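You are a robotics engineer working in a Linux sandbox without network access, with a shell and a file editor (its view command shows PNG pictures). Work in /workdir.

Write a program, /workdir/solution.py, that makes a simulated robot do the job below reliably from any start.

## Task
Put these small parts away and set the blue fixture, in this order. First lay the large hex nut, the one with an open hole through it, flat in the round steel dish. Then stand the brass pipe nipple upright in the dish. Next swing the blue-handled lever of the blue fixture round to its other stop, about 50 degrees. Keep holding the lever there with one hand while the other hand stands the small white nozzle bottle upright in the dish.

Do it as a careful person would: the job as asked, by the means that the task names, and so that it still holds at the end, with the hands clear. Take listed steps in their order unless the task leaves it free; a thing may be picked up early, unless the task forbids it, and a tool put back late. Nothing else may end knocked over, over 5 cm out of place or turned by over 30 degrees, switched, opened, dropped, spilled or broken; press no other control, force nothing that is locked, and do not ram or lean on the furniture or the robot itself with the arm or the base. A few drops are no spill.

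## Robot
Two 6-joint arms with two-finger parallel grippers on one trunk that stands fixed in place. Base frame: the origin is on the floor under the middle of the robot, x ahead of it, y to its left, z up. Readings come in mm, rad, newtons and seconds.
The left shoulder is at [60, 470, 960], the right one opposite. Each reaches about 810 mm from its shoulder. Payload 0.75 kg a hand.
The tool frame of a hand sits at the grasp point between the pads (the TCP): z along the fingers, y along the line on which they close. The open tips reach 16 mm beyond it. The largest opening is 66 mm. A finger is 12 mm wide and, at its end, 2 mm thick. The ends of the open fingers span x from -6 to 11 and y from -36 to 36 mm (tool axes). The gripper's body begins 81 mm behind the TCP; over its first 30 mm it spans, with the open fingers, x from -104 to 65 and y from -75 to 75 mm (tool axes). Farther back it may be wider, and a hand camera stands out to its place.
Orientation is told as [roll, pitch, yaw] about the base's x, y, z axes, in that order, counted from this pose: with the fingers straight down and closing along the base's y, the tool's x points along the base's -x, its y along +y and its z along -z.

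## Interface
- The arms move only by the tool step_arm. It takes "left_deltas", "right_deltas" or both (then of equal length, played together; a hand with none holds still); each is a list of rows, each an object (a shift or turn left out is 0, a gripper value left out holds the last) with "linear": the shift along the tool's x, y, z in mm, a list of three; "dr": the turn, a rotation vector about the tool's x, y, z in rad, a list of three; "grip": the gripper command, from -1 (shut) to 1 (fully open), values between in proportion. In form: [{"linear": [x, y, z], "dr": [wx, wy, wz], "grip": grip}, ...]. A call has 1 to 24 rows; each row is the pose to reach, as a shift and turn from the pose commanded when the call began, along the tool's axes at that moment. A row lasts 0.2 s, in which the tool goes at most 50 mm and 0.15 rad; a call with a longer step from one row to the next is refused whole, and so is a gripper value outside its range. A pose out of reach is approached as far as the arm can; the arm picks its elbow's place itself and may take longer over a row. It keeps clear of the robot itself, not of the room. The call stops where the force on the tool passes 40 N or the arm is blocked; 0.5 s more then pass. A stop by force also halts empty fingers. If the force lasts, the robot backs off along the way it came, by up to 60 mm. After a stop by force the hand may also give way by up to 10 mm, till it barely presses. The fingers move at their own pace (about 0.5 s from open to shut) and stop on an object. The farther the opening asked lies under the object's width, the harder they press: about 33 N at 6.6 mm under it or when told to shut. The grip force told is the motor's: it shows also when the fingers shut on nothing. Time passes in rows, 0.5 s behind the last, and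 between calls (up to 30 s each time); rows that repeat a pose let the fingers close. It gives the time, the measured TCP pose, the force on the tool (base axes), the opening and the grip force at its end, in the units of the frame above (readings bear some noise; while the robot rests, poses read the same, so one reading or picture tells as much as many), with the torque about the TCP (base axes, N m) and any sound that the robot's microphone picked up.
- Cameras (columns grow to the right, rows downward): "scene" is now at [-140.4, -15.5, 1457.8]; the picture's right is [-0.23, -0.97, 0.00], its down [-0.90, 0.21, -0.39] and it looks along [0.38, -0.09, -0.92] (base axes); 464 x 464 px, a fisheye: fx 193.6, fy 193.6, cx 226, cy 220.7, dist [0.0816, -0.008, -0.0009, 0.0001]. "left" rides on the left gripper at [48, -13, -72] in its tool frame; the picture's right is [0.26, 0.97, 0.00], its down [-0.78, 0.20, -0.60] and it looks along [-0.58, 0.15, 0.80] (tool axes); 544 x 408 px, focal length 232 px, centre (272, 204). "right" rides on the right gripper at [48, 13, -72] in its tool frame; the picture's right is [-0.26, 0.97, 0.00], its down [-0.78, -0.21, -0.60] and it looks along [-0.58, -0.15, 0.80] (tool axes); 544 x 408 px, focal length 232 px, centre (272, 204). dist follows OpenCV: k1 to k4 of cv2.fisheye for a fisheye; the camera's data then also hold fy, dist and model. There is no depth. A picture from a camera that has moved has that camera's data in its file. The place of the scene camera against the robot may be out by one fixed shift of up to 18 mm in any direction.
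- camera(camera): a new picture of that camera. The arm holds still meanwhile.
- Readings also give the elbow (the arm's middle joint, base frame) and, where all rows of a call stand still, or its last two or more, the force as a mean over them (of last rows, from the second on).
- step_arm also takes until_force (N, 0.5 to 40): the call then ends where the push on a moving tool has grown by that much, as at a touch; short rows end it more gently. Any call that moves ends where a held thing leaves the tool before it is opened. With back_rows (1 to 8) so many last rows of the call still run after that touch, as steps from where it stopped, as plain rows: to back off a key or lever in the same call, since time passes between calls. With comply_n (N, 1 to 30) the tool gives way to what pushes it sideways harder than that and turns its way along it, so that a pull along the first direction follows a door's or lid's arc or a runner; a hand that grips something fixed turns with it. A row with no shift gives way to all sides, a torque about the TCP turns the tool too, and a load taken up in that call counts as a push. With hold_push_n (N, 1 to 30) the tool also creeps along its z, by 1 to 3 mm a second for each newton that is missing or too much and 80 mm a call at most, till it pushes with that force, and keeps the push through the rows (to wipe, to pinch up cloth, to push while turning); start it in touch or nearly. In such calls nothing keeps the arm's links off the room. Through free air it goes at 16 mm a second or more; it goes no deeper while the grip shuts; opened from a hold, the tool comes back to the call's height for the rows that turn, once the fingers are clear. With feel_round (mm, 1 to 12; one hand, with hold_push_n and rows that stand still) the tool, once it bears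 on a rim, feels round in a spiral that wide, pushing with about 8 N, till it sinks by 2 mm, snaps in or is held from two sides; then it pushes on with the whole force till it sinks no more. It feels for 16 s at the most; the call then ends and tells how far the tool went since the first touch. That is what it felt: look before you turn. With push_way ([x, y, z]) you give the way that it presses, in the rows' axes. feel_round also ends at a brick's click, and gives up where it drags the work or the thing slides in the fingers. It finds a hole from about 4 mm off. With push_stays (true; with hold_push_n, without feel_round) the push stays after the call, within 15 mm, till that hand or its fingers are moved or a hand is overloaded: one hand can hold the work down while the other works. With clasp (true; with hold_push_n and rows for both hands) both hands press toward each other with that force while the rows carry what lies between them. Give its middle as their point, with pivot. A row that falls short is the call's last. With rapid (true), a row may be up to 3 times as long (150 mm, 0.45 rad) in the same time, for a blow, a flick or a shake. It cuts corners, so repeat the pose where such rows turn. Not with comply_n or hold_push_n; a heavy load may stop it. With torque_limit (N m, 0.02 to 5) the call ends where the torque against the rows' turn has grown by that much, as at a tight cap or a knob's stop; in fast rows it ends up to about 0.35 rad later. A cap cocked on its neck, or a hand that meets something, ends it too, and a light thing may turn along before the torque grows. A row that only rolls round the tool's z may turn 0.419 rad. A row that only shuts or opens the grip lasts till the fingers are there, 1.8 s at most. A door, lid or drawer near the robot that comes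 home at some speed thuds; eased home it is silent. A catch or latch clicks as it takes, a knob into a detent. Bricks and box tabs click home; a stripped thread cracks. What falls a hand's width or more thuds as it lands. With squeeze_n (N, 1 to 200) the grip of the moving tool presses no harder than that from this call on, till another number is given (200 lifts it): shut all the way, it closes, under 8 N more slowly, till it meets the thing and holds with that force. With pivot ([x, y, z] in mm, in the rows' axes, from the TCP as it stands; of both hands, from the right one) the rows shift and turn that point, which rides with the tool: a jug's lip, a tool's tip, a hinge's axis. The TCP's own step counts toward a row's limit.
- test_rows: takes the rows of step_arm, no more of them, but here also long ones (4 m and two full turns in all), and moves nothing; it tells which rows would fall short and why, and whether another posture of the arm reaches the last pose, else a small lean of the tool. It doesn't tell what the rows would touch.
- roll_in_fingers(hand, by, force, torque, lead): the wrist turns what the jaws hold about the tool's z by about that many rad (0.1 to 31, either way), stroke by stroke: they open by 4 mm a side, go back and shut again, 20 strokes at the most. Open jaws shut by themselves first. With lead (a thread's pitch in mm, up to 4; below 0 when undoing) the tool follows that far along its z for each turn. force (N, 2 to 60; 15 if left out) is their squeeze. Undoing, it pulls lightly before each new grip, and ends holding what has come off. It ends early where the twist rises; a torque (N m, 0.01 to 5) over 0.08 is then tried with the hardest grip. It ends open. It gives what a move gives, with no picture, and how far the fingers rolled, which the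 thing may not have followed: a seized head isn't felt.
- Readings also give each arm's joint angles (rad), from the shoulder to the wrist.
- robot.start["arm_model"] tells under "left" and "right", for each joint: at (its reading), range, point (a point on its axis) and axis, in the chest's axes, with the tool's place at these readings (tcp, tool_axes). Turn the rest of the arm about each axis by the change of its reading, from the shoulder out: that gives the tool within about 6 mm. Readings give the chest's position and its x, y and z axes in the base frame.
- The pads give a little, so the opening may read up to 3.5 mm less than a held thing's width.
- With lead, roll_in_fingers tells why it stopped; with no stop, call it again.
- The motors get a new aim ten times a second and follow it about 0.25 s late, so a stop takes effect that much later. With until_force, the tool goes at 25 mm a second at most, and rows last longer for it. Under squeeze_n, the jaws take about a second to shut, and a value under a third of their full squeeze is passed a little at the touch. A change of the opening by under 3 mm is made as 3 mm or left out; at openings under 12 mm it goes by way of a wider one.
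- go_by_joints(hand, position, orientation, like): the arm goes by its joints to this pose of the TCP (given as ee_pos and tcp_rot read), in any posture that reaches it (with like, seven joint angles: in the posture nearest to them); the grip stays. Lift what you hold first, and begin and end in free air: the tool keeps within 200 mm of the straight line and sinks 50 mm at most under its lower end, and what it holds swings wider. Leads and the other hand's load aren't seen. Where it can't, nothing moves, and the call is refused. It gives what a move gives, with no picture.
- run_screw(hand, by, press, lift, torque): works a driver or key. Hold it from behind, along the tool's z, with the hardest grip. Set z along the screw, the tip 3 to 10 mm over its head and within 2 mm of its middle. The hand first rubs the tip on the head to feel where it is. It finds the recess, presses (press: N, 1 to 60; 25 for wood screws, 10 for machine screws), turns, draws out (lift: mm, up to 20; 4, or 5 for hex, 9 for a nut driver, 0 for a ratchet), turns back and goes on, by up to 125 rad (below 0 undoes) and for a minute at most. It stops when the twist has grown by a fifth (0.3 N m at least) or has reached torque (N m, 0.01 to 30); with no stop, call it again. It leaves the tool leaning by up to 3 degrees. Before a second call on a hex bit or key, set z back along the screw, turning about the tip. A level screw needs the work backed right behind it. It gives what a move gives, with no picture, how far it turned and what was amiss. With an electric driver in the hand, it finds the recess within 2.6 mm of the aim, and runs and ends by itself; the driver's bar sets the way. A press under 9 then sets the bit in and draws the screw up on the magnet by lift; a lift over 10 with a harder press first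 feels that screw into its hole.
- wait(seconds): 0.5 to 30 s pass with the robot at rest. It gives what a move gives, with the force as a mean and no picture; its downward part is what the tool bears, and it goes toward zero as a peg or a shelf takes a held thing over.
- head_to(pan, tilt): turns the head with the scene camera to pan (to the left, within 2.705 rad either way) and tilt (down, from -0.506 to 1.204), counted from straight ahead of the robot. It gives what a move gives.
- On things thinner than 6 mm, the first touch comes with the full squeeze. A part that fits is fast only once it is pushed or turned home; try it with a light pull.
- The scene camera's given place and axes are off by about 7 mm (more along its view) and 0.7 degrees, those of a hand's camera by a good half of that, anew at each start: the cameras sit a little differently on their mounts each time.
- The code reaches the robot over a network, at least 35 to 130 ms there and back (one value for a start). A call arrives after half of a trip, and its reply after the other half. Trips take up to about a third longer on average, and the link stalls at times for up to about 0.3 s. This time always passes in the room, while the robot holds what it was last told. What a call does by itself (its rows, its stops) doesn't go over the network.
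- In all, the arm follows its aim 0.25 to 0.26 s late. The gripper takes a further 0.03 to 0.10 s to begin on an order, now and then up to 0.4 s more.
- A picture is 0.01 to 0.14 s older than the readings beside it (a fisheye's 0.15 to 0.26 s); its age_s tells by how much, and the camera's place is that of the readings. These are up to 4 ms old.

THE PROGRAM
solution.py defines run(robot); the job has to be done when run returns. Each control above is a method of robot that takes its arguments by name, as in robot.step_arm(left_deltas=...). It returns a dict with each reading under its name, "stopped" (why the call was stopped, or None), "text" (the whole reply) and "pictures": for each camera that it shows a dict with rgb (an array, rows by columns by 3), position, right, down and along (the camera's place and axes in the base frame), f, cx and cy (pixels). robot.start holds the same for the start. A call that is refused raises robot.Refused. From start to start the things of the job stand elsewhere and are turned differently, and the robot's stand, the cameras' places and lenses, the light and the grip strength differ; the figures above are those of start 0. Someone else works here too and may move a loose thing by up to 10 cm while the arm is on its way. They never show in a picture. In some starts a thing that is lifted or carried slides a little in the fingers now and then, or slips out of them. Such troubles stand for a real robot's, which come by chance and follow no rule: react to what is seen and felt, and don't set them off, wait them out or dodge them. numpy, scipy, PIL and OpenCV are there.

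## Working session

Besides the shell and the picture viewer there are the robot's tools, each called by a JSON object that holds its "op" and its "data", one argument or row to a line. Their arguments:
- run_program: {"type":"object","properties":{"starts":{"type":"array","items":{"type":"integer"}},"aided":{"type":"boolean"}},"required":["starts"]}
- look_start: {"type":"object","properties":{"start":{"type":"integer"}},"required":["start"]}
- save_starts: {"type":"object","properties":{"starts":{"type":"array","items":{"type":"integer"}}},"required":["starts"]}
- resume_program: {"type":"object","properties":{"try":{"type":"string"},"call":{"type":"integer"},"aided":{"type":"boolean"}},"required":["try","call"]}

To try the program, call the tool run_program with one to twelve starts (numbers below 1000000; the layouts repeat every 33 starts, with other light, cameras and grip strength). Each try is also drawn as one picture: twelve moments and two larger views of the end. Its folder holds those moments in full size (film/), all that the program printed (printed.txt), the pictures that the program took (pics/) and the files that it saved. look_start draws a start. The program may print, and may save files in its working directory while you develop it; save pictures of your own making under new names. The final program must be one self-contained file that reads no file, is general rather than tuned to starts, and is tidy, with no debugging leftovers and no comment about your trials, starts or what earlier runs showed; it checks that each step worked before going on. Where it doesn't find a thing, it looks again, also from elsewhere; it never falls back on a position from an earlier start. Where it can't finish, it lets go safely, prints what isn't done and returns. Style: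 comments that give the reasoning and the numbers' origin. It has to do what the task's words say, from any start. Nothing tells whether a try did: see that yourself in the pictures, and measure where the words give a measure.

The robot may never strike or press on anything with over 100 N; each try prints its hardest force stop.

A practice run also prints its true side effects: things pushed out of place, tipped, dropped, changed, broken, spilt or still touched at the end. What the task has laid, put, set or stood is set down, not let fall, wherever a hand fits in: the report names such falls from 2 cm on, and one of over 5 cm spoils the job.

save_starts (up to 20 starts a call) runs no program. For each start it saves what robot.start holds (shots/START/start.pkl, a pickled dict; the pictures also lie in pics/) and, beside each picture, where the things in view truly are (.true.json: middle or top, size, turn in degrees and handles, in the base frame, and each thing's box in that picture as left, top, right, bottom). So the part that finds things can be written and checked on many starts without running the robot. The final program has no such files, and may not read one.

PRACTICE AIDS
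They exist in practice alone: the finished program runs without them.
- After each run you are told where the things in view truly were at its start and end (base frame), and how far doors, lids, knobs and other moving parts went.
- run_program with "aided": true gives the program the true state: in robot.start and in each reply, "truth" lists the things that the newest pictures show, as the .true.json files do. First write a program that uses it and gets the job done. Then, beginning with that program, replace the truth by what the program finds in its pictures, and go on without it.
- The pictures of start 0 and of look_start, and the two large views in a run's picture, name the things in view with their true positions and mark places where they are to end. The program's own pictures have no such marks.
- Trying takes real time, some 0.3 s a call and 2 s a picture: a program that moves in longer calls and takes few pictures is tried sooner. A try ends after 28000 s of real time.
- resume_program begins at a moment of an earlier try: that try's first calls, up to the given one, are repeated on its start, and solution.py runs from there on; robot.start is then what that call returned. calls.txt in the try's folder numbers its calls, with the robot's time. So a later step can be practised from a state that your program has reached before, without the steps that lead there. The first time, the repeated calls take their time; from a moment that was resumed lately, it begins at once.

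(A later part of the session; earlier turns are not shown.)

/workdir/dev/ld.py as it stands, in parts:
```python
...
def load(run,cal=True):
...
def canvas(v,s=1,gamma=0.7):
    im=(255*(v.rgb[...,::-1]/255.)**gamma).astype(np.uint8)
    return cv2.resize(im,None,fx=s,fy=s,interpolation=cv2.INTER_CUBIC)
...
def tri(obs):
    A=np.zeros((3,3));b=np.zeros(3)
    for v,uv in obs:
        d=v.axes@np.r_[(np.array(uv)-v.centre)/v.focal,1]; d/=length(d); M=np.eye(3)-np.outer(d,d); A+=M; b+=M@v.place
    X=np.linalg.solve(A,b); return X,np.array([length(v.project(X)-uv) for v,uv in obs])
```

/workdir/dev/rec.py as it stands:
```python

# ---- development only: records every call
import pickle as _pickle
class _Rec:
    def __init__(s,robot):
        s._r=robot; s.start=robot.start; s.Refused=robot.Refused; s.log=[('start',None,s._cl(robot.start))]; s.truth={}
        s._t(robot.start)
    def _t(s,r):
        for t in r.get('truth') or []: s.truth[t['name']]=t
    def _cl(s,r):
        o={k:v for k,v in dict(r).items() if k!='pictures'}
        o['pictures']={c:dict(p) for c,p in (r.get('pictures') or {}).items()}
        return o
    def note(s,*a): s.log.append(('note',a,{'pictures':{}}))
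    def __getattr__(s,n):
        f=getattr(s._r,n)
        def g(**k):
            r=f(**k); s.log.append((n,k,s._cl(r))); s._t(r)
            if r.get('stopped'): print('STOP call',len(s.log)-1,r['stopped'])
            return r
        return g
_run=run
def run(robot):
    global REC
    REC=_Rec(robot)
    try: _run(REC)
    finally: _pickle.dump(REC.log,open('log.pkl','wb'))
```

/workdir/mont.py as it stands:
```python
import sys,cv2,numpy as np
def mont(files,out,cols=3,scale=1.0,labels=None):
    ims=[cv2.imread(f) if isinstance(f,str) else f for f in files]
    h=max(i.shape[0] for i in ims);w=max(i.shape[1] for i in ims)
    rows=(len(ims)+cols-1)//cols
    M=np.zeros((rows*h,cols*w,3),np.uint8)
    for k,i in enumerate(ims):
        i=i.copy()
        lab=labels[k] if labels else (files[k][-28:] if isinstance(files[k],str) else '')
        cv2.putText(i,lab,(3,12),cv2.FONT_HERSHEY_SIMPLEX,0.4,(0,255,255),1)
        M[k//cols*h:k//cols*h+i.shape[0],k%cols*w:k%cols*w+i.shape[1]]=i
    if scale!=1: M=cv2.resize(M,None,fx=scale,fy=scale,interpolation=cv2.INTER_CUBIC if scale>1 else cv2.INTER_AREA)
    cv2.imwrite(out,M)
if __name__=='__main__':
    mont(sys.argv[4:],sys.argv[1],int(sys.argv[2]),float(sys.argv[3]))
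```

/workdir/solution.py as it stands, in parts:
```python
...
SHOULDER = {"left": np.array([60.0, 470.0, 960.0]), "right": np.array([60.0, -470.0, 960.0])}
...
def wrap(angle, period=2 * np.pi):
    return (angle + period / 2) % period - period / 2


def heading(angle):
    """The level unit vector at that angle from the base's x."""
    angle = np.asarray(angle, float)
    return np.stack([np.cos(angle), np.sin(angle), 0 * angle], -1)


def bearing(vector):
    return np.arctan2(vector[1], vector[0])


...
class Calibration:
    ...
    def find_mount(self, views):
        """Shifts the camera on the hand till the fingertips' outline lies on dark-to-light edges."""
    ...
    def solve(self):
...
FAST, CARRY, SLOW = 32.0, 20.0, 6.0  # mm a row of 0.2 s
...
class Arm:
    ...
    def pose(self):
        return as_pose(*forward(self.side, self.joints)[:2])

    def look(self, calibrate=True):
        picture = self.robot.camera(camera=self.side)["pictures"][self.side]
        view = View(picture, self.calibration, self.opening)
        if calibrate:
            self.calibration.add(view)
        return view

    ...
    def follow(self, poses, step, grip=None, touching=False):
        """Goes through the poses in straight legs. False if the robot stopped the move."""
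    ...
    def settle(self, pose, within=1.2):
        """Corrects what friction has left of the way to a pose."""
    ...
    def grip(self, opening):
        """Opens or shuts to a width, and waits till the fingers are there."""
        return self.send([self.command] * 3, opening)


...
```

View /workdir/start0/pics/000_scene.png

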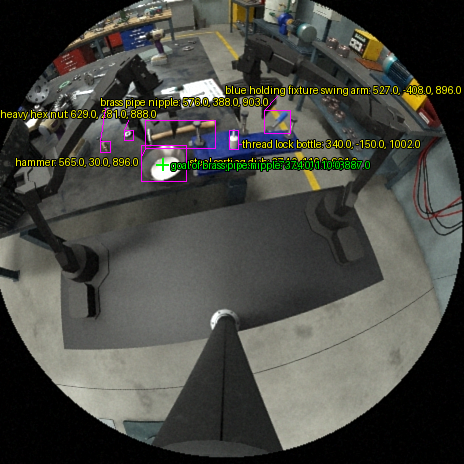

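```bash
cd /workdir; cat summ.py; python3 -c "
import json,glob
d=json.load(open(sorted(glob.glob('shots/0/pics/*scene*.true.json'))[0]))
print(json.dumps(d)[:5000])
"; cat > dev/b1.py <<'E'
exec(open('/workdir/dev/ld.py').read())
C,V,T=load('005_start12')
R=V['right']
for n,o in dict(lb=[(0,(222,178)),(1,(275,117))],mb=[(2,(233,202)),(3,(380,118))],rb=[(2,(22,143)),(3,(82,83))],hub=[(2,(146,150)),(3,(223,121))],tip=[(0,(113,69)),(2,(331,120))]).items():
    print(n,tri([(R[i],u) for i,u in o]))
print(C['right'].bench,C['right'].unknowns[:6]*57.3)
mont([canvas(v,1.5) for v in R],'v/a.png',2)
E
python3 dev/b1.py
```

```text
import json,glob,pickle,sys,os
for s in sorted(int(x) for x in os.listdir('shots')):
    th={}
    for f in glob.glob(f'shots/{s}/pics/*.true.json'):
        for t in json.load(open(f))['things']: th[t['name']]=t
    d=pickle.load(open(f'shots/{s}/start.pkl','rb'))
    print(s, 'L',d['left_ee_pos'],'R',d['right_ee_pos'],d['head pan, tilt'], d['chest position'])
    for n,t in sorted(th.items()):
        print('    ',n,t['centre'],t.get('size'),t.get('yaw'),t.get('foot_top_z'),t.get('handles'),t.get('pivot'),t.get('shut_open'),t.get('axis'))
{"time_s": 0.0, "things": [{"name": "heavy hex nut", "centre": [629.0, 281.0, 888.0], "size": [34.0, 34.0, 17.0], "yaw": -23.0, "tilt": 0, "foot_top_z": [880.0, 897.0], "box": [124, 130, 133, 140]}, {"name": "steel sorting dish", "centre": [374.0, 110.0, 901.0], "size": [170.0, 166.0, 42.0], "yaw": -120.0, "tilt": 0, "foot_top_z": [880.0, 922.0], "box": [141, 145, 186, 181]}, {"name": "brass pipe nipple", "centre": [576.0, 388.0, 903.0], "size": [31.0, 27.0, 46.0], "yaw": -74.0, "tilt": 0, "foot_top_z": [880.0, 926.0], "box": [100, 141, 110, 152]}, {"name": "blue holding fixture swing arm", "centre": [527.0, -408.0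, 896.0], "handles": [[555.0, -439.0, 896.0]], "moves": "turns", "axis": [0.0, 0.0, 1.0], "pivot": [475.0, -350.0, 896.0], "now": 0.0, "shut_open": [0.0, 50.0], "box": [264, 110, 290, 133]}, {"name": "thread lock bottle", "centre": [340.0, -150.0, 1002.0], "size": [28.0, 28.0, 75.0], "yaw": 90.0, "tilt": 0, "foot_top_z": [965.0, 1040.0], "box": [229, 130, 238, 149]}, {"name": "hammer", "centre": [565.0, 30.0, 896.0], "size": [310.0, 106.0, 31.0], "yaw": 94.0, "tilt": 0, "foot_top_z": [880.0, 911.0], "handles": [[570.0, -40.0, 893.0]], "box": [145, 120, 215, 148]}]}
lb (array([ 435. ,  -88.9, 1013.9]), array([0.8, 1.1]))
mb (array([ 447.9, -271. , 1018.3]), array([0.5, 0.9]))
rb (array([ 399. , -449.2, 1012.8]), array([4.3, 5.2]))
hub (array([ 481.9, -407.4,  883.6]), array([0.3, 0.4]))
tip (array([ 342.2, -199.8, 1034.6]), array([0., 0.]))
874.4290154601782 [-0.   0.4 -0.1 -0.8  0.5  1.9]
```

View /workdir/v/a.png

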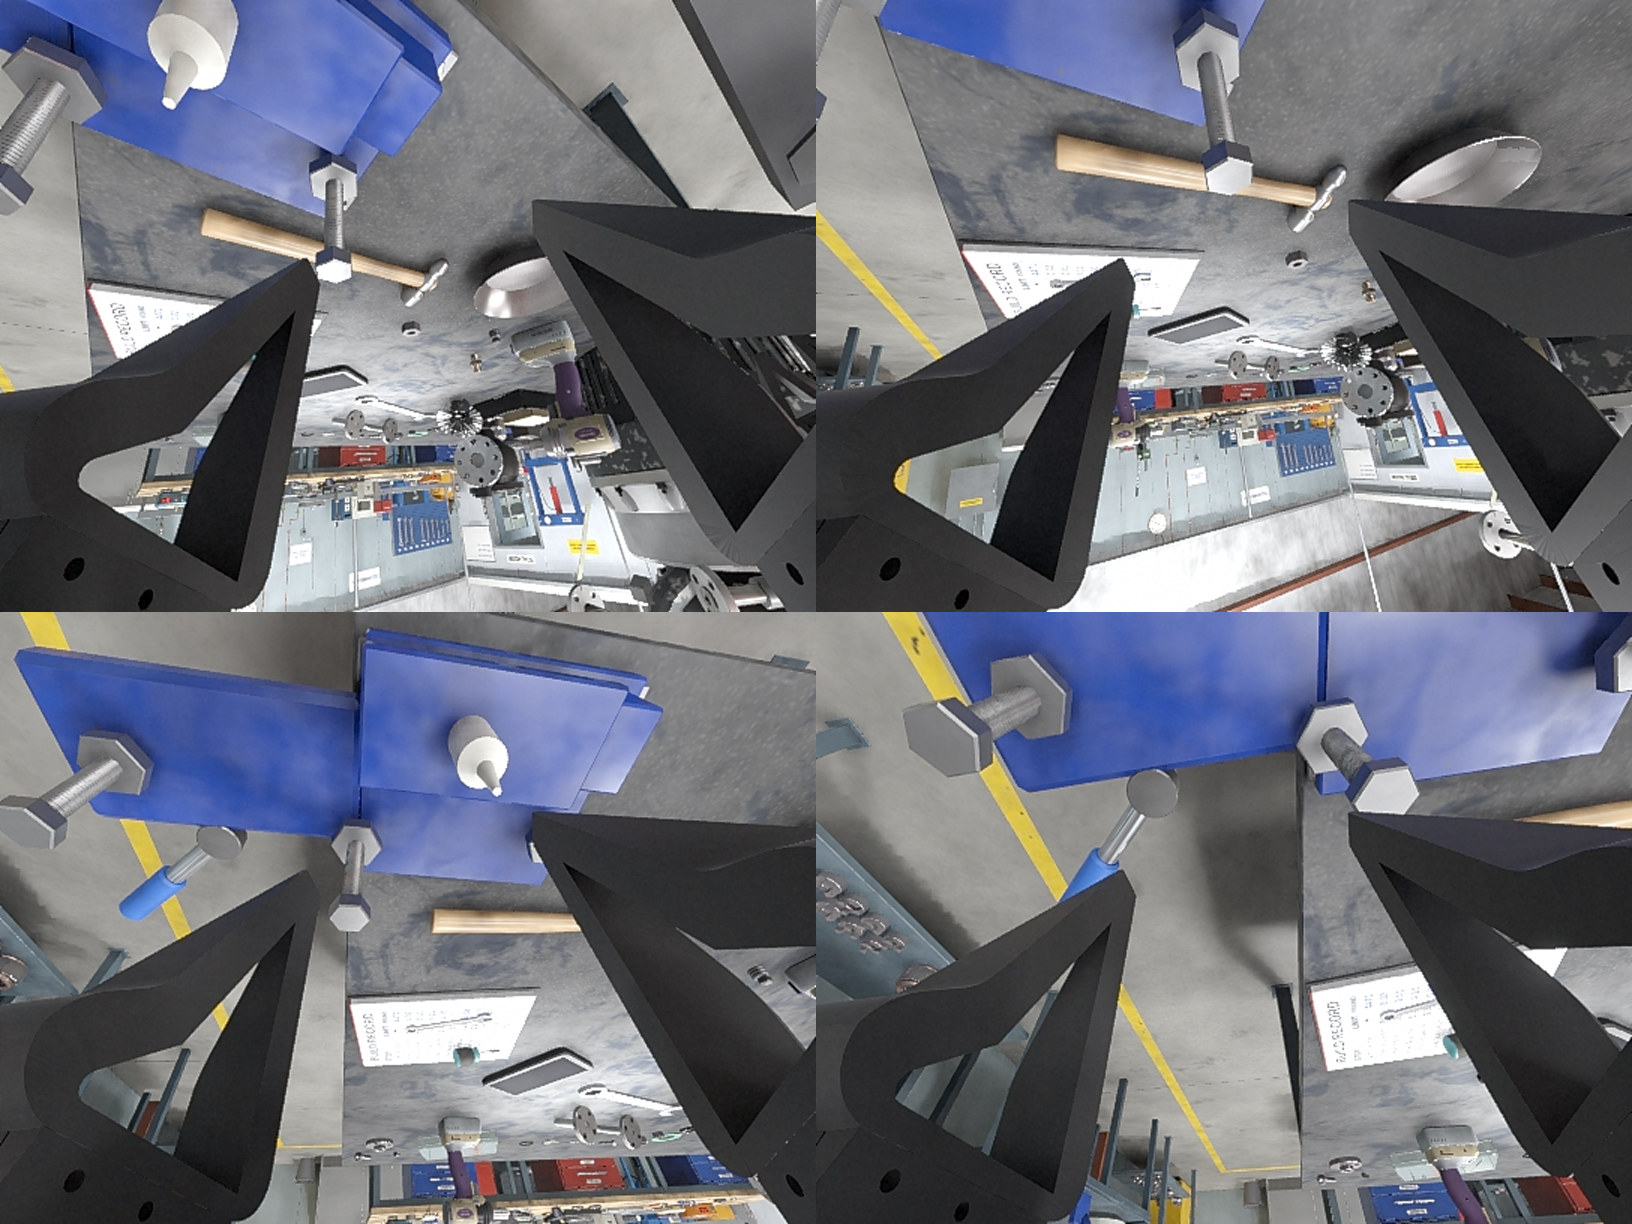

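```bash
cd /workdir; cat > dev/e4.py <<'E'
def run(robot):
    np.set_printoptions(precision=1,suppress=True)
    L,R=Arm(robot,'left'),Arm(robot,'right')
    robot.head_to(pan=0.0,tilt=0.7)
    T=lambda n:[t for k,t in robot.truth.items() if n in k][0]
    def last(): return robot.log[-1][2]
    def go(a,p,step=FAST):
        p=np.array(p,float); a.follow([p],step); return a.look()
    def rep(tag,a):
        r=[e[2] for e in robot.log if 'left_width' in e[2]][-1]
        print(tag,a.pose[:3],a.pose[3:]*57.3,'w',r[a.side+'_width'],'F',r[a.side+'_gripper_force'],r[a.side+'_force'],'t',r['t'])
    V=[go(L,p) for p in ([270,390,1100,-0.5,0.1],[300,280,1090,-0.5,0.25],[390,270,1060,-0.2,0.55],[400,370,1040,0.0,0.8])]
    L.calibration.find_mount(V); L.calibration.solve()
    b=L.calibration.bench; print('bench',b)
    d=np.array(T('dish')['centre'])
    def pickplace(name,h,tilt,spot,phase,w):
        for k,back in enumerate((110,60)):
            t=T(name); c=np.array(t['centre']); c[2]=b+h
            base=bearing(c-SHOULDER['left']); yaw=base+wrap(np.radians(t['yaw'])+phase-base,np.pi/3)
            g=np.r_[c,yaw,tilt]
            go(L,g+[0,0,back,0,0])
        t=T(name); g[:2]=t['centre'][:2]
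        L.grip(w+22)
        L.follow([g+[0,0,25,0,0]],CARRY); L.settle(g+[0,0,25,0,0]); L.look(False)
        L.follow([g],SLOW); rep('down',L); L.settle(g); rep('settled',L); print(g); L.look(False)
        L.grip(0); rep('shut',L); L.look(False); print(T(name))
        L.follow([g+[0,0,60,0,0]],CARRY); rep('lift',L); L.look(False); print(T(name))
        d=np.array(T('dish')['centre']); p=np.r_[d[:2]+spot,b+h+5,bearing(d-SHOULDER['left']),tilt]
        L.follow([p+[0,0,55,0,0]],CARRY); rep('over',L); L.look(False); print(T(name))
        for dz in (10,4,2,0,-2,-4,-6):
            L.follow([p+[0,0,dz,0,0]],SLOW,touching=dz<3); rep('set %d'%dz,L)
        L.look(False); print(T(name))
        L.grip(w+12); rep('open',L)
        L.follow([p+[0,0,60,0,0]],CARRY); L.grip(66); L.look(); print(T(name))
    pickplace('nut',20,0.3,[25,15],0,30)
    L.follow([[400,300,1040,-0.2,0.3]],FAST)
    pickplace('nipple',27,0.15,[0,-28],0,27)
    go(L,[300,200,1090,-0.8,0.3])
    V=[go(R,p) for p in ([430,-340,1100,0.1,0.1],[520,-270,1080,1.2,0.2],[560,-240,1040,1.0,0.25],[540,-300,1060,0.7,0.15])]
    R.calibration.find_mount(V); R.calibration.solve()
    print(R.calibration.unknowns[:6]*57.3,R.calibration.bench,[len(m[1]) for m in R.calibration.matches])
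    t=T('swing'); pv=np.array(t['pivot']); a0=bearing(np.array(t['handles'][0])-pv)
    lp=lambda a,dz=0:np.r_[pv+120*heading(a)+[0,0,3+dz],a,0.15]
    go(R,lp(a0,150)); go(R,lp(a0,70)); R.grip(50); R.follow([lp(a0)],CARRY); R.settle(lp(a0)); rep('at lever',R); R.look(False)
    R.grip(0); rep('shut',R)
    for deg in (10,20,30,40,46,50,53,56):
        a=bearing(R.pose[:3]-pv)
        R.follow([lp(x) for x in np.linspace(a,a0+np.radians(deg),3)[1:]],SLOW,touching=True); rep('lever %d'%deg,R); R.look(False); print(T('swing')['now'], np.degrees(bearing(R.pose[:3]-pv)-a0))
    R.grip(50); robot.wait(seconds=2); R.look(False); print('released',T('swing')['now'])
    R.follow([lp(a0+0.87,100)],CARRY); R.grip(66); R.look(False); print('released',T('swing')['now'])
E
cat src/p*.py dev/e4.py dev/rec.py > solution.py
```

```text
(no output)
```

{"op": "run_program", "data": {
  "starts": [0],
  "aided": true
}}

```text
start 0: the program ran to its end; ended at 145 s after 115 calls; force stops 4, the hardest at 41 N; side effects: sorting dish was pushed out of place; picture: runs/006_start0/film.png
truly, at the start (base frame, mm): heavy hex nut middle [629.0, 281.0, 888.0], turned -23.0 degrees; steel sorting dish middle [374.0, 110.0, 901.0], turned -120.0 degrees; brass pipe nipple middle [576.0, 388.0, 903.0], turned -74.0 degrees; blue holding fixture swing arm middle [527.0, -408.0, 896.0], turned to 0.0 degrees (shut 0.0, open 50.0); thread lock bottle middle [340.0, -150.0, 1002.0], turned 90.0 degrees; hammer middle [565.0, 30.0, 896.0], turned 94.0 degrees
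truly, at the end (base frame, mm): heavy hex nut middle [566.0, 262.0, 888.0], turned 7.0 degrees; steel sorting dish middle [591.0, 294.0, 913.0], turned -58.0 degrees; brass pipe nipple middle [585.0, 393.0, 903.0], turned -74.0 degrees; blue holding fixture swing arm middle [553.0, -347.0, 896.0], turned to 50.0 degrees (shut 0.0, open 50.0); thread lock bottle middle [340.0, -150.0, 1002.0], turned 90.0 degrees; hammer middle [565.0, 30.0, 896.0], turned 94.0 degrees; small combination spanner middle [820.0, -49.0, 899.0], turned 110.0 degrees; build record pad middle [870.0, -50.0, 888.0], turned 98.0 degrees
truly, parts that move: blue holding fixture swing arm turns from 0 (shut) to 50 (open) degrees: 0 at the start, 0 to 50 on the way, 50 at the end; impact driver socket turns from 0 (shut) to 360 (open) degrees: 0 at the start, 0 to 0 on the way, 0 at the end; impact driver trigger slides from 0 (shut) to 6 (open) mm: -0 at the start, -0 to -0 on the way, -0 at the end; impact driver battery catch turns from 0 (shut) to 12 (open) degrees: -0 at the start, -0 to -0 on the way, -0 at the end
'yaw': -73.0, 'tilt': 0, 'foot_top_z': [880.0, 926.0]}
over [579.4 319.3 963.2] [-13.1   8.3] w 0.0 F 29.1 [-15.0, 5.2, -2.8] t 73.6
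{'name': 'brass pipe nipple', 'centre': [585.0, 387.0, 903.0], 'size': [31.0, 27.0, 46.0], 'yaw': -73.0, 'tilt': 0, 'foot_top_z': [880.0, 926.0]}
set 10 [579.3 314.5 919.3] [-14.2   8.8] w 0.0 F 29.6 [2.0, -1.5, 3.8] t 76.0
set 4 [581.5 322.8 913.1] [-12.8   8.9] w 0.0 F 29.3 [-1.1, -0.9, 4.3] t 77.0
set 2 [578.7 319.8 908. ] [-13.3   7.9] w 0.0 F 29.6 [-19.3, 6.7, -2.5] t 77.8
set 0 [580.4 318.4 908.3] [-12.9   8.5] w 0.0 F 29.3 [19.3, -4.9, -2.0] t 78.7
set -2 [580.4 318.7 908.3] [-12.8   8.5] w 0.0 F 30.1 [15.0, -4.9, -2.1] t 79.5
set -4 [579.9 318.5 906.3] [-13.4   8.5] w 0.0 F 29.2 [22.8, -6.5, -1.3] t 80.3
set -6 [580.1 319.  907.3] [-13.4   8.6] w 0.0 F 29.4 [15.9, -5.4, -0.7] t 81.2
{'name': 'brass pipe nipple', 'centre': [585.0, 387.0, 903.0], 'size': [31.0, 27.0, 46.0], 'yaw': -73.0, 'tilt': 0, 'foot_top_z': [880.0, 926.0]}
open [580.3 318.4 907.1] [-13.3   8.7] w 38.9 F 0.0 [19.8, -5.7, 0.7] t 82.7
{'name': 'brass pipe nipple', 'centre': [585.0, 393.0, 903.0], 'size': [31.0, 27.0, 46.0], 'yaw': -74.0, 'tilt': 0, 'foot_top_z': [880.0, 926.0]}
[-0.  -0.1  0.4 -1.   0.8 -2.8] 877.175367064116 [165, 72, 94]
at lever [ 555.2 -439.9  899.3] [-47.9   8.6] w 49.9 F 0.1 [-1.0, -0.2, -7.9] t 113.2
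shut [ 554.7 -441.7  900.8] [-48.1   8.4] w 27.3 F 33.3 [-12.8, -2.3, -10.3] t 114.8
lever 10 [ 567.9 -427.3  899.6] [-39.   8.] w 27.3 F 32.9 [-25.1, -6.0, 0.5] t 117.7
10.8 8.288686731720352
lever 20 [ 578.7 -409.8  899.5] [-29.   8.] w 27.3 F 32.7 [-24.5, -5.4, 2.2] t 120.8
20.8 18.077766485012933
lever 30 [ 587.1 -391.1  899.2] [-19.2   7.9] w 27.3 F 32.6 [-27.5, -7.7, 0.7] t 124.2
30.4 27.91919696379256
lever 40 [ 591.7 -371.   899.4] [-9.3  7.7] w 27.0 F 32.1 [-29.4, -8.5, 1.0] t 127.6
40.2 37.85980301103119
lever 46 [ 593.  -358.6  899.2] [-3.2  7.7] w 27.0 F 32.1 [-15.3, -5.7, 7.4] t 130.2
45.8 43.89879818746504
lever 50 [ 592.9 -350.2  898.7] [0.8 7.6] w 27.0 F 32.2 [-31.3, -10.3, 1.8] t 132.3
49.6 47.971966530785004
STOP call 106 stopped in row 5 (right hand): the force on the tool passed its limit at 40 N (the readings are from after the stop); the commanded pose is now the measured one
lever 53 [ 593.6 -350.   899.6] [2.1 7.3] w 27.0 F 32.5 [-0.5, 0.8, 1.6] t 134.2
50.0 48.0430433747478
lever 56 [ 593.9 -349.4  898.7] [4.2 7.7] w 27.0 F 32.0 [-34.4, -14.8, 5.7] t 136.6
50.0 48.35060669560336
released 50.0
released 50.0
```

```bash
cd /workdir; head -60 runs/006_start0/printed.txt | cut -c1-220
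```

```text
bench 877.4291732638756
down [632.1 278.9 912. ] [-23.   19.1] w 51.9 F 0.0 [12.3, -3.8, 20.0] t 23.8
settled [630.5 278.8 911.1] [-23.2  18.5] w 52.2 F 0.3 [-10.1, 2.1, 31.6] t 27.5
[629.  281.  897.4  -0.4   0.3]
shut [629.3 277.5 901.8] [-24.8  17.7] w 0.0 F 25.1 [-19.1, 3.3, 21.4] t 29.0
{'name': 'heavy hex nut', 'centre': [628.0, 292.0, 888.0], 'size': [34.0, 34.0, 17.0], 'yaw': -12.0, 'tilt': 0, 'foot_top_z': [880.0, 897.0]}
lift [623.4 286.1 922.2] [-23.6  12.7] w 0.0 F 25.8 [-22.3, 6.3, -5.4] t 30.8
{'name': 'heavy hex nut', 'centre': [623.0, 298.0, 888.0], 'size': [34.0, 34.0, 17.0], 'yaw': -10.0, 'tilt': 0, 'foot_top_z': [880.0, 897.0]}
over [401.7 126.8 942.7] [-49.2  15.8] w 0.0 F 26.0 [14.8, -13.9, -0.5] t 34.8
{'name': 'heavy hex nut', 'centre': [566.0, 262.0, 888.0], 'size': [34.0, 34.0, 17.0], 'yaw': 7.0, 'tilt': 0, 'foot_top_z': [880.0, 897.0]}
set 10 [396.2 122.3 915.5] [-49.4  17.4] w 0.0 F 25.6 [0.9, -1.6, 6.8] t 36.8
set 4 [400.7 126.7 904.9] [-48.6  17.1] w 0.0 F 26.3 [0.9, -1.3, 6.5] t 37.8
set 2 [397.8 124.5 903.6] [-49.1  17. ] w 0.0 F 26.0 [2.0, -1.6, 4.5] t 38.6
set 0 [397.9 123.1 903.4] [-49.3  17.4] w 0.0 F 25.7 [1.3, -1.5, 6.0] t 39.5
set -2 [398.4 124.1 901.7] [-49.2  17.4] w 0.0 F 26.1 [1.1, -1.4, 6.5] t 40.3
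set -4 [398.7 123.8 899.5] [-49.2  17.5] w 0.0 F 25.8 [0.8, -2.4, 7.8] t 41.1
set -6 [398.4 124.1 898.9] [-49.2  17.4] w 0.0 F 25.7 [-1.6, 0.2, 7.7] t 42.0
{'name': 'heavy hex nut', 'centre': [566.0, 262.0, 888.0], 'size': [34.0, 34.0, 17.0], 'yaw': 7.0, 'tilt': 0, 'foot_top_z': [880.0, 897.0]}
open [398.5 123.2 899.2] [-49.   17.7] w 41.5 F 0.0 [-1.3, -0.4, 9.7] t 43.7
{'name': 'heavy hex nut', 'centre': [566.0, 262.0, 888.0], 'size': [34.0, 34.0, 17.0], 'yaw': 7.0, 'tilt': 0, 'foot_top_z': [880.0, 897.0]}
STOP call 51 stopped in row 3 (left hand): the force on the tool passed its limit at 40 N (the readings are from after the stop); the commanded pose is now the measured one
STOP call 53 stopped in row 7 (left hand): the force on the tool passed its limit at 41 N (the readings are from after the stop); the commanded pose is now the measured one
down [582.7 386.1 945. ] [-14.  13.] w 49.0 F 0.0 [0.2, -0.1, 2.1] t 65.2
STOP call 55 stopped in row 4 (left hand): the force on the tool passed its limit at 40 N (the readings are from after the stop); the commanded pose is now the measured one
settled [584.7 387.1 945.1] [-13.9  13.8] w 49.0 F 0.2 [0.9, -0.6, 2.8] t 68.5
[576.  388.  904.4  -0.2   0.1]
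shut [585.  388.3 945.6] [-13.7  14. ] w 0.0 F 29.5 [6.9, -0.8, 3.3] t 70.0
{'name': 'brass pipe nipple', 'centre': [585.0, 387.0, 903.0], 'size': [31.0, 27.0, 46.0], 'yaw': -73.0, 'tilt': 1, 'foot_top_z': [880.0, 926.0]}
lift [576.  389.  959.8] [-13.9   7.9] w 0.0 F 28.8 [-21.8, 3.9, -6.0] t 71.6
{'name': 'brass pipe nipple', 'centre': [585.0, 387.0, 903.0], 'size': [31.0, 27.0, 46.0], 'yaw': -73.0, 'tilt': 0, 'foot_top_z': [880.0, 926.0]}
over [579.4 319.3 963.2] [-13.1   8.3] w 0.0 F 29.1 [-15.0, 5.2, -2.8] t 73.6
{'name': 'brass pipe nipple', 'centre': [585.0, 387.0, 903.0], 'size': [31.0, 27.0, 46.0], 'yaw': -73.0, 'tilt': 0, 'foot_top_z': [880.0, 926.0]}
set 10 [579.3 314.5 919.3] [-14.2   8.8] w 0.0 F 29.6 [2.0, -1.5, 3.8] t 76.0
set 4 [581.5 322.8 913.1] [-12.8   8.9] w 0.0 F 29.3 [-1.1, -0.9, 4.3] t 77.0
set 2 [578.7 319.8 908. ] [-13.3   7.9] w 0.0 F 29.6 [-19.3, 6.7, -2.5] t 77.8
set 0 [580.4 318.4 908.3] [-12.9   8.5] w 0.0 F 29.3 [19.3, -4.9, -2.0] t 78.7
set -2 [580.4 318.7 908.3] [-12.8   8.5] w 0.0 F 30.1 [15.0, -4.9, -2.1] t 79.5
set -4 [579.9 318.5 906.3] [-13.4   8.5] w 0.0 F 29.2 [22.8, -6.5, -1.3] t 80.3
set -6 [580.1 319.  907.3] [-13.4   8.6] w 0.0 F 29.4 [15.9, -5.4, -0.7] t 81.2
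{'name': 'brass pipe nipple', 'centre': [585.0, 387.0, 903.0], 'size': [31.0, 27.0, 46.0], 'yaw': -73.0, 'tilt': 0, 'foot_top_z': [880.0, 926.0]}
open [580.3 318.4 907.1] [-13.3   8.7] w 38.9 F 0.0 [19.8, -5.7, 0.7] t 82.7
{'name': 'brass pipe nipple', 'centre': [585.0, 393.0, 903.0], 'size': [31.0, 27.0, 46.0], 'yaw': -74.0, 'tilt': 0, 'foot_top_z': [880.0, 926.0]}
[-0.  -0.1  0.4 -1.   0.8 -2.8] 877.175367064116 [165, 72, 94]
at lever [ 555.2 -439.9  899.3] [-47.9   8.6] w 49.9 F 0.1 [-1.0, -0.2, -7.9] t 113.2
shut [ 554.7 -441.7  900.8] [-48.1   8.4] w 27.3 F 33.3 [-12.8, -2.3, -10.3] t 114.8
lever 10 [ 567.9 -427.3  899.6] [-39.   8.] w 27.3 F 32.9 [-25.1, -6.0, 0.5] t 117.7
10.8 8.288686731720352
lever 20 [ 578.7 -409.8  899.5] [-29.   8.] w 27.3 F 32.7 [-24.5, -5.4, 2.2] t 120.8
20.8 18.077766485012933
lever 30 [ 587.1 -391.1  899.2] [-19.2   7.9] w 27.3 F 32.6 [-27.5, -7.7, 0.7] t 124.2
30.4 27.91919696379256
lever 40 [ 591.7 -371.   899.4] [-9.3  7.7] w 27.0 F 32.1 [-29.4, -8.5, 1.0] t 127.6
40.2 37.85980301103119
lever 46 [ 593.  -358.6  899.2] [-3.2  7.7] w 27.0 F 32.1 [-15.3, -5.7, 7.4] t 130.2
45.8 43.89879818746504
lever 50 [ 592.9 -350.2  898.7] [0.8 7.6] w 27.0 F 32.2 [-31.3, -10.3, 1.8] t 132.3
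49.6 47.971966530785004
STOP call 106 stopped in row 5 (right hand): the force on the tool passed its limit at 40 N (the readings are from after the stop); the commanded pose is now the measured one
lever 53 [ 593.6 -350.   899.6] [2.1 7.3] w 27.0 F 32.5 [-0.5, 0.8, 1.6] t 134.2
50.0 48.0430433747478
```

View /workdir/runs/006_start0/film.png

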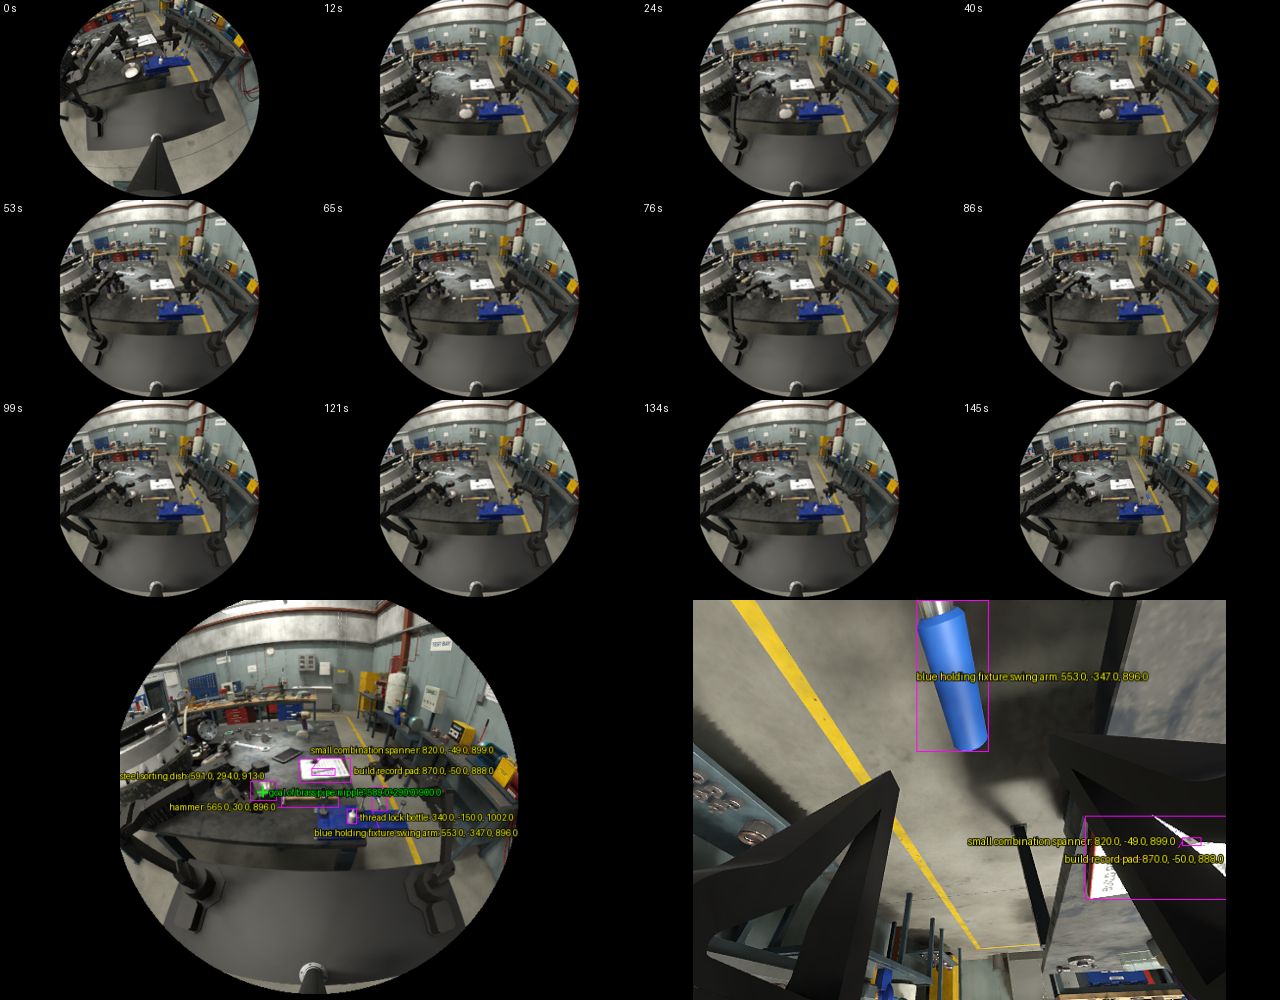

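```bash
cd /workdir; cat > dev/b2.py <<'E'
import sys,pickle,numpy as np
np.set_printoptions(precision=1,suppress=True,linewidth=200)
log=pickle.load(open(f'/workdir/runs/{sys.argv[1]}/log.pkl','rb'))
h=sys.argv[2]; a,b=int(sys.argv[3]),int(sys.argv[4])
for i,(n,k,r) in list(enumerate(log))[a:b]:
    if n=='note': print(i,'note',k); continue
    tr={t['name'].split()[-1]:t['centre'] for t in r.get('truth') or [] if t['name'].split()[-1] in('nut','dish','nipple','bottle')}
    if h+'_ee_pos' in r:
        rows=(k or {}).get(h+'_deltas')
        print(i,n,len(rows) if rows else '',np.array(rows[-1]['linear']) if rows else '',r['t'],r[h+'_ee_pos'],r[h+'_tcp_rot'],r[h+'_width'],r[h+'_force'],(r.get('stopped') or '')[:60])
    else: print(i,n,k,tr)
E
python3 dev/b2.py 006_start0 left 0 60; ls runs/006_start0/pics | head -50
```

```text
0 start   0.0 [281.6, 68.6, 1120.3] [0.009, 0.007, -0.002] 66.1 [-0.6, 0.7, -1.5] 
1 head_to   1.4 [281.8, 68.2, 1119.9] [0.009, 0.006, -0.002] 66.1 [3.9, -5.8, 4.5] 
2 step_arm 13 [ 14.7 321.1  22.8] 4.6 [268.8, 391.3, 1099.3] [-0.016, -0.11, -0.501] 66.1 [9.4, -4.0, 8.9] 
3 camera {'camera': 'left'} {'nut': [629.0, 281.0, 888.0], 'dish': [374.0, 110.0, 901.0], 'nipple': [576.0, 388.0, 903.0], 'bottle': [340.0, -150.0, 1002.0]}
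4 step_arm 6 [-85.  -84.8  22. ] 6.8 [299.7, 278.0, 1088.8] [0.009, -0.248, -0.5] 66.1 [-6.9, 7.3, -6.2] 
5 camera {'camera': 'left'} {'nut': [629.0, 281.0, 888.0], 'dish': [374.0, 110.0, 901.0], 'nipple': [576.0, 388.0, 903.0], 'bottle': [340.0, -150.0, 1002.0]}
6 step_arm 7 [-70.5  45.2  53.3] 9.3 [394.5, 277.4, 1061.7] [0.059, -0.572, -0.234] 66.1 [-0.1, -0.9, 6.7] 
7 camera {'camera': 'left'} {'nut': [629.0, 281.0, 888.0], 'dish': [374.0, 110.0, 901.0], 'nipple': [576.0, 388.0, 903.0], 'bottle': [340.0, -150.0, 1002.0]}
8 step_arm 6 [  9.4 101.5   1.2] 11.7 [410.9, 375.7, 1053.0] [0.08, -0.831, -0.051] 66.1 [11.7, -4.6, 3.0] 
9 camera {'camera': 'left'} {'nut': [629.0, 281.0, 888.0], 'dish': [374.0, 110.0, 901.0], 'nipple': [576.0, 388.0, 903.0], 'bottle': [340.0, -150.0, 1002.0]}
10 step_arm 10 [-104.8  -90.5  200.4] 15.1 [627.9, 292.0, 997.0] [0.049, -0.251, -0.395] 66.1 [-28.8, 8.6, -10.2] 
11 camera {'camera': 'left'} {'nut': [629.0, 281.0, 888.0], 'dish': [374.0, 110.0, 901.0], 'nipple': [576.0, 388.0, 903.0], 'bottle': [340.0, -150.0, 1002.0]}
12 step_arm 4 [ 3.9  2.  17.6] 17.1 [631.1, 293.2, 955.3] [0.066, -0.279, -0.413] 66.1 [30.4, -10.6, 4.2] 
13 camera {'camera': 'left'} {'nut': [629.0, 281.0, 888.0], 'dish': [374.0, 110.0, 901.0], 'nipple': [576.0, 388.0, 903.0], 'bottle': [340.0, -150.0, 1002.0]}
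14 step_arm 3 [0. 0. 0.] 18.9 [631.1, 293.3, 955.7] [0.066, -0.279, -0.413] 51.9 [21.7, -6.4, 0.4] 
15 step_arm 4 [18.  -9.2 53.3] 20.3 [629.8, 289.1, 927.6] [0.05, -0.291, -0.403] 51.9 [3.6, -1.2, 6.4] 
16 step_arm 1 [4.3 5.2 3.1] 21.2 [628.3, 292.0, 923.0] [0.063, -0.276, -0.422] 51.9 [3.6, -1.4, 4.9] 
17 step_arm 1 [-5.9 -0.4 -4.5] 22.0 [629.9, 291.7, 924.2] [0.054, -0.279, -0.407] 51.9 [-24.3, 7.4, -3.0] 
18 camera {'camera': 'left'} {'nut': [629.0, 281.0, 888.0], 'dish': [374.0, 110.0, 901.0], 'nipple': [576.0, 388.0, 903.0], 'bottle': [340.0, -150.0, 1002.0]}
19 step_arm 5 [10.5 -2.1 29.1] 23.8 [632.9, 290.1, 912.8] [0.052, -0.314, -0.415] 51.9 [12.3, -3.8, 20.0] 
20 step_arm 3 [ 9.8  0.2 12.4] 25.0 [632.5, 290.5, 912.9] [0.05, -0.312, -0.395] 52.2 [-8.8, 3.3, 18.2] 
21 step_arm 3 [ 6.7 -0.8 12.6] 26.2 [631.6, 289.3, 912.8] [0.054, -0.309, -0.416] 52.2 [-7.3, 2.2, 24.5] 
22 step_arm 3 [ 6.2  0.9 12.7] 27.5 [631.5, 289.4, 912.8] [0.058, -0.305, -0.419] 52.2 [-10.1, 2.1, 31.6] 
23 camera {'camera': 'left'} {'nut': [631.0, 279.0, 890.0], 'dish': [374.0, 110.0, 901.0], 'nipple': [576.0, 388.0, 903.0], 'bottle': [340.0, -150.0, 1002.0]}
24 step_arm 3 [0. 0. 0.] 29.0 [630.1, 288.8, 902.3] [0.072, -0.286, -0.45] 0.0 [-19.1, 3.3, 21.4] 
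25 camera {'camera': 'left'} {'nut': [628.0, 292.0, 888.0], 'dish': [374.0, 110.0, 901.0], 'nipple': [576.0, 388.0, 903.0], 'bottle': [340.0, -150.0, 1002.0]}
26 step_arm 5 [-21.    7.6 -73.3] 30.8 [624.3, 298.0, 923.5] [0.061, -0.203, -0.414] 0.0 [-22.3, 6.3, -5.4] 
27 camera {'camera': 'left'} {'nut': [623.0, 298.0, 888.0], 'dish': [374.0, 110.0, 901.0], 'nipple': [576.0, 388.0, 903.0], 'bottle': [340.0, -150.0, 1002.0]}
28 step_arm 16 [ 127.2 -235.2  -75. ] 34.8 [407.2, 135.1, 944.1] [0.07, -0.258, -0.883] 0.0 [14.8, -13.9, -0.5] 
29 camera {'camera': 'left'} {'nut': [566.0, 262.0, 888.0], 'dish': [371.0, 108.0, 901.0], 'nipple': [576.0, 388.0, 903.0], 'bottle': [340.0, -150.0, 1002.0]}
30 step_arm 6 [13.9 -9.9 45.6] 36.8 [401.2, 130.4, 916.4] [0.047, -0.285, -0.887] 0.0 [0.9, -1.6, 6.8] 
31 step_arm 2 [3.2 7.9 8.7] 37.8 [406.2, 134.9, 906.7] [0.056, -0.283, -0.876] 0.0 [0.9, -1.3, 6.5] 
32 step_arm 1 [-0.6 -7.1  0.2] 38.6 [403.2, 132.1, 905.8] [0.054, -0.281, -0.885] 0.0 [2.0, -1.6, 4.5] 
33 step_arm 1 [0.5 2.8 1.3] 39.5 [403.5, 131.2, 904.8] [0.054, -0.286, -0.887] 0.0 [1.3, -1.5, 6.0] 
34 step_arm 1 [ 0.8 -0.2  2.6] 40.3 [403.7, 131.6, 902.9] [0.054, -0.286, -0.887] 0.0 [1.1, -1.4, 6.5] 
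35 step_arm 1 [ 0.5 -0.2  1.9] 41.1 [403.6, 131.6, 900.8] [0.054, -0.288, -0.887] 0.0 [0.8, -2.4, 7.8] 
36 step_arm 1 [ 0.5 -0.2  1.9] 42.0 [403.9, 131.3, 900.8] [0.054, -0.29, -0.887] 0.0 [-1.6, 0.2, 7.7] 
37 camera {'camera': 'left'} {'nut': [566.0, 262.0, 888.0], 'dish': [372.0, 108.0, 901.0], 'nipple': [576.0, 388.0, 903.0], 'bottle': [340.0, -150.0, 1002.0]}
38 step_arm 3 [0. 0. 0.] 43.7 [404.4, 130.6, 901.2] [0.052, -0.293, -0.885] 41.5 [-1.3, -0.4, 9.7] 
39 step_arm 6 [-25.4   8.6 -84.6] 45.6 [405.1, 135.5, 961.4] [0.063, -0.271, -0.871] 41.8 [0.8, -1.8, -10.2] 
40 step_arm 3 [0. 0. 0.] 47.2 [405.8, 135.9, 963.0] [0.065, -0.274, -0.871] 65.5 [4.1, -3.7, -8.4] 
41 camera {'camera': 'left'} {'nut': [566.0, 262.0, 888.0], 'dish': [387.0, 119.0, 962.0], 'nipple': [576.0, 388.0, 903.0], 'bottle': [340.0, -150.0, 1002.0]}
42 step_arm 10 [ 113.9  118.3 -102.6] 50.4 [402.2, 312.8, 1041.5] [0.056, -0.309, -0.207] 65.8 [13.6, -7.6, 0.7] 
43 step_arm 9 [-136.5  112.1   91.7] 52.9 [574.5, 396.9, 1012.0] [0.042, -0.122, -0.236] 65.8 [-23.1, 2.8, -9.2] 
44 camera {'camera': 'left'} {'nut': [566.0, 262.0, 888.0], 'dish': [570.0, 374.0, 1011.0], 'nipple': [576.0, 388.0, 903.0], 'bottle': [340.0, -150.0, 1002.0]}
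45 step_arm 4 [ 6.   3.8 29.4] 54.9 [576.1, 402.7, 963.9] [0.068, -0.131, -0.25] 65.8 [23.3, -4.1, 0.9] 
46 camera {'camera': 'left'} {'nut': [566.0, 262.0, 888.0], 'dish': [571.0, 380.0, 962.0], 'nipple': [576.0, 388.0, 903.0], 'bottle': [340.0, -150.0, 1002.0]}
47 step_arm 3 [0. 0. 0.] 57.0 [576.0, 402.9, 964.2] [0.068, -0.131, -0.248] 49.3 [15.0, -2.5, -3.3] 
48 step_arm 4 [  7.8 -13.4  51.7] 58.4 [580.7, 397.4, 948.7] [0.054, -0.171, -0.244] 49.3 [12.9, 0.0, 20.3] 
49 step_arm 4 [ 9.   5.9 16.3] 59.8 [579.5, 397.8, 948.2] [0.061, -0.176, -0.26] 49.3 [2.5, -1.1, 23.7] 
50 step_arm 3 [ 9.3 -0.8 15.7] 61.0 [577.3, 399.0, 947.3] [0.059, -0.166, -0.241] 49.3 [3.1, -1.6, 34.5] 
51 step_arm 3 [ 4.1 -3.3 15.3] 62.8 [576.2, 399.8, 947.2] [0.054, -0.159, -0.251] 49.3 [0.3, -0.1, 2.8] stopped in row 3 (left hand): the force on the tool passed i
52 camera {'camera': 'left'} {'nut': [566.0, 262.0, 888.0], 'dish': [568.0, 369.0, 947.0], 'nipple': [577.0, 388.0, 903.0], 'bottle': [340.0, -150.0, 1002.0]}
53 step_arm 7 [10.8 -3.7 51.6] 65.2 [582.3, 398.0, 946.9] [0.065, -0.21, -0.257] 49.0 [0.2, -0.1, 2.1] stopped in row 7 (left hand): the force on the tool passed i
54 step_arm 7 [20.  -1.9 49.8] 67.2 [583.5, 398.3, 946.1] [0.062, -0.218, -0.255] 49.0 [-2.1, 0.7, 37.6] 
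55 step_arm 7 [17.7 -6.6 36.7] 68.5 [583.6, 398.2, 947.0] [0.061, -0.222, -0.255] 49.0 [0.9, -0.6, 2.8] stopped in row 4 (left hand): the force on the tool passed i
56 camera {'camera': 'left'} {'nut': [566.0, 262.0, 888.0], 'dish': [578.0, 368.0, 947.0], 'nipple': [585.0, 387.0, 903.0], 'bottle': [340.0, -150.0, 1002.0]}
57 step_arm 3 [0. 0. 0.] 70.0 [584.6, 399.6, 947.3] [0.061, -0.226, -0.251] 0.0 [6.9, -0.8, 3.3] 
58 camera {'camera': 'left'} {'nut': [566.0, 262.0, 888.0], 'dish': [590.0, 348.0, 954.0], 'nipple': [585.0, 387.0, 903.0], 'bottle': [340.0, -150.0, 1002.0]}
59 step_arm 4 [  5.2  -0.1 -13.3] 71.6 [575.1, 401.4, 961.5] [0.061, -0.12, -0.241] 0.0 [-21.8, 3.9, -6.0] 
000_left.json
000_left.png
000_right.json
000_right.png
000_scene.json
000_scene.png
003_left.json
003_left.png
006_left.json
006_left.png
008_left.json
008_left.png
010_left.json
010_left.png
013_left.json
013_left.png
016_left.json
016_left.png
021_left.json
021_left.png
027_left.json
027_left.png
030_left.json
030_left.png
032_left.json
032_left.png
035_left.json
035_left.png
044_left.json
044_left.png
049_left.json
049_left.png
053_left.json
053_left.png
055_left.json
055_left.png
062_left.json
062_left.png
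067_left.json
067_left.png
069_left.json
069_left.png
072_left.json
072_left.png
074_left.json
074_left.png
084_left.json
084_left.png
088_left.json
088_left.png
```

```bash
cd /workdir; cat > dev/b3.py <<'E'
exec(open('/workdir/dev/ld.py').read())
log=pickle.load(open(f'/workdir/runs/{sys.argv[1]}/log.pkl','rb'))
ims=[];lab=[]
for i in map(int,sys.argv[3:]):
    p=list(log[i][2]['pictures'].values())[0]
    ims.append((255*(p['rgb'][...,::-1]/255.)**0.7).astype(np.uint8)); lab.append(str(i))
mont(ims,'v/a.png',int(sys.argv[2]),1.0,lab)
E
python3 dev/b3.py 006_start0 3 11 13 18 23 25 27 29 37 41
```

```text
(no output)
```

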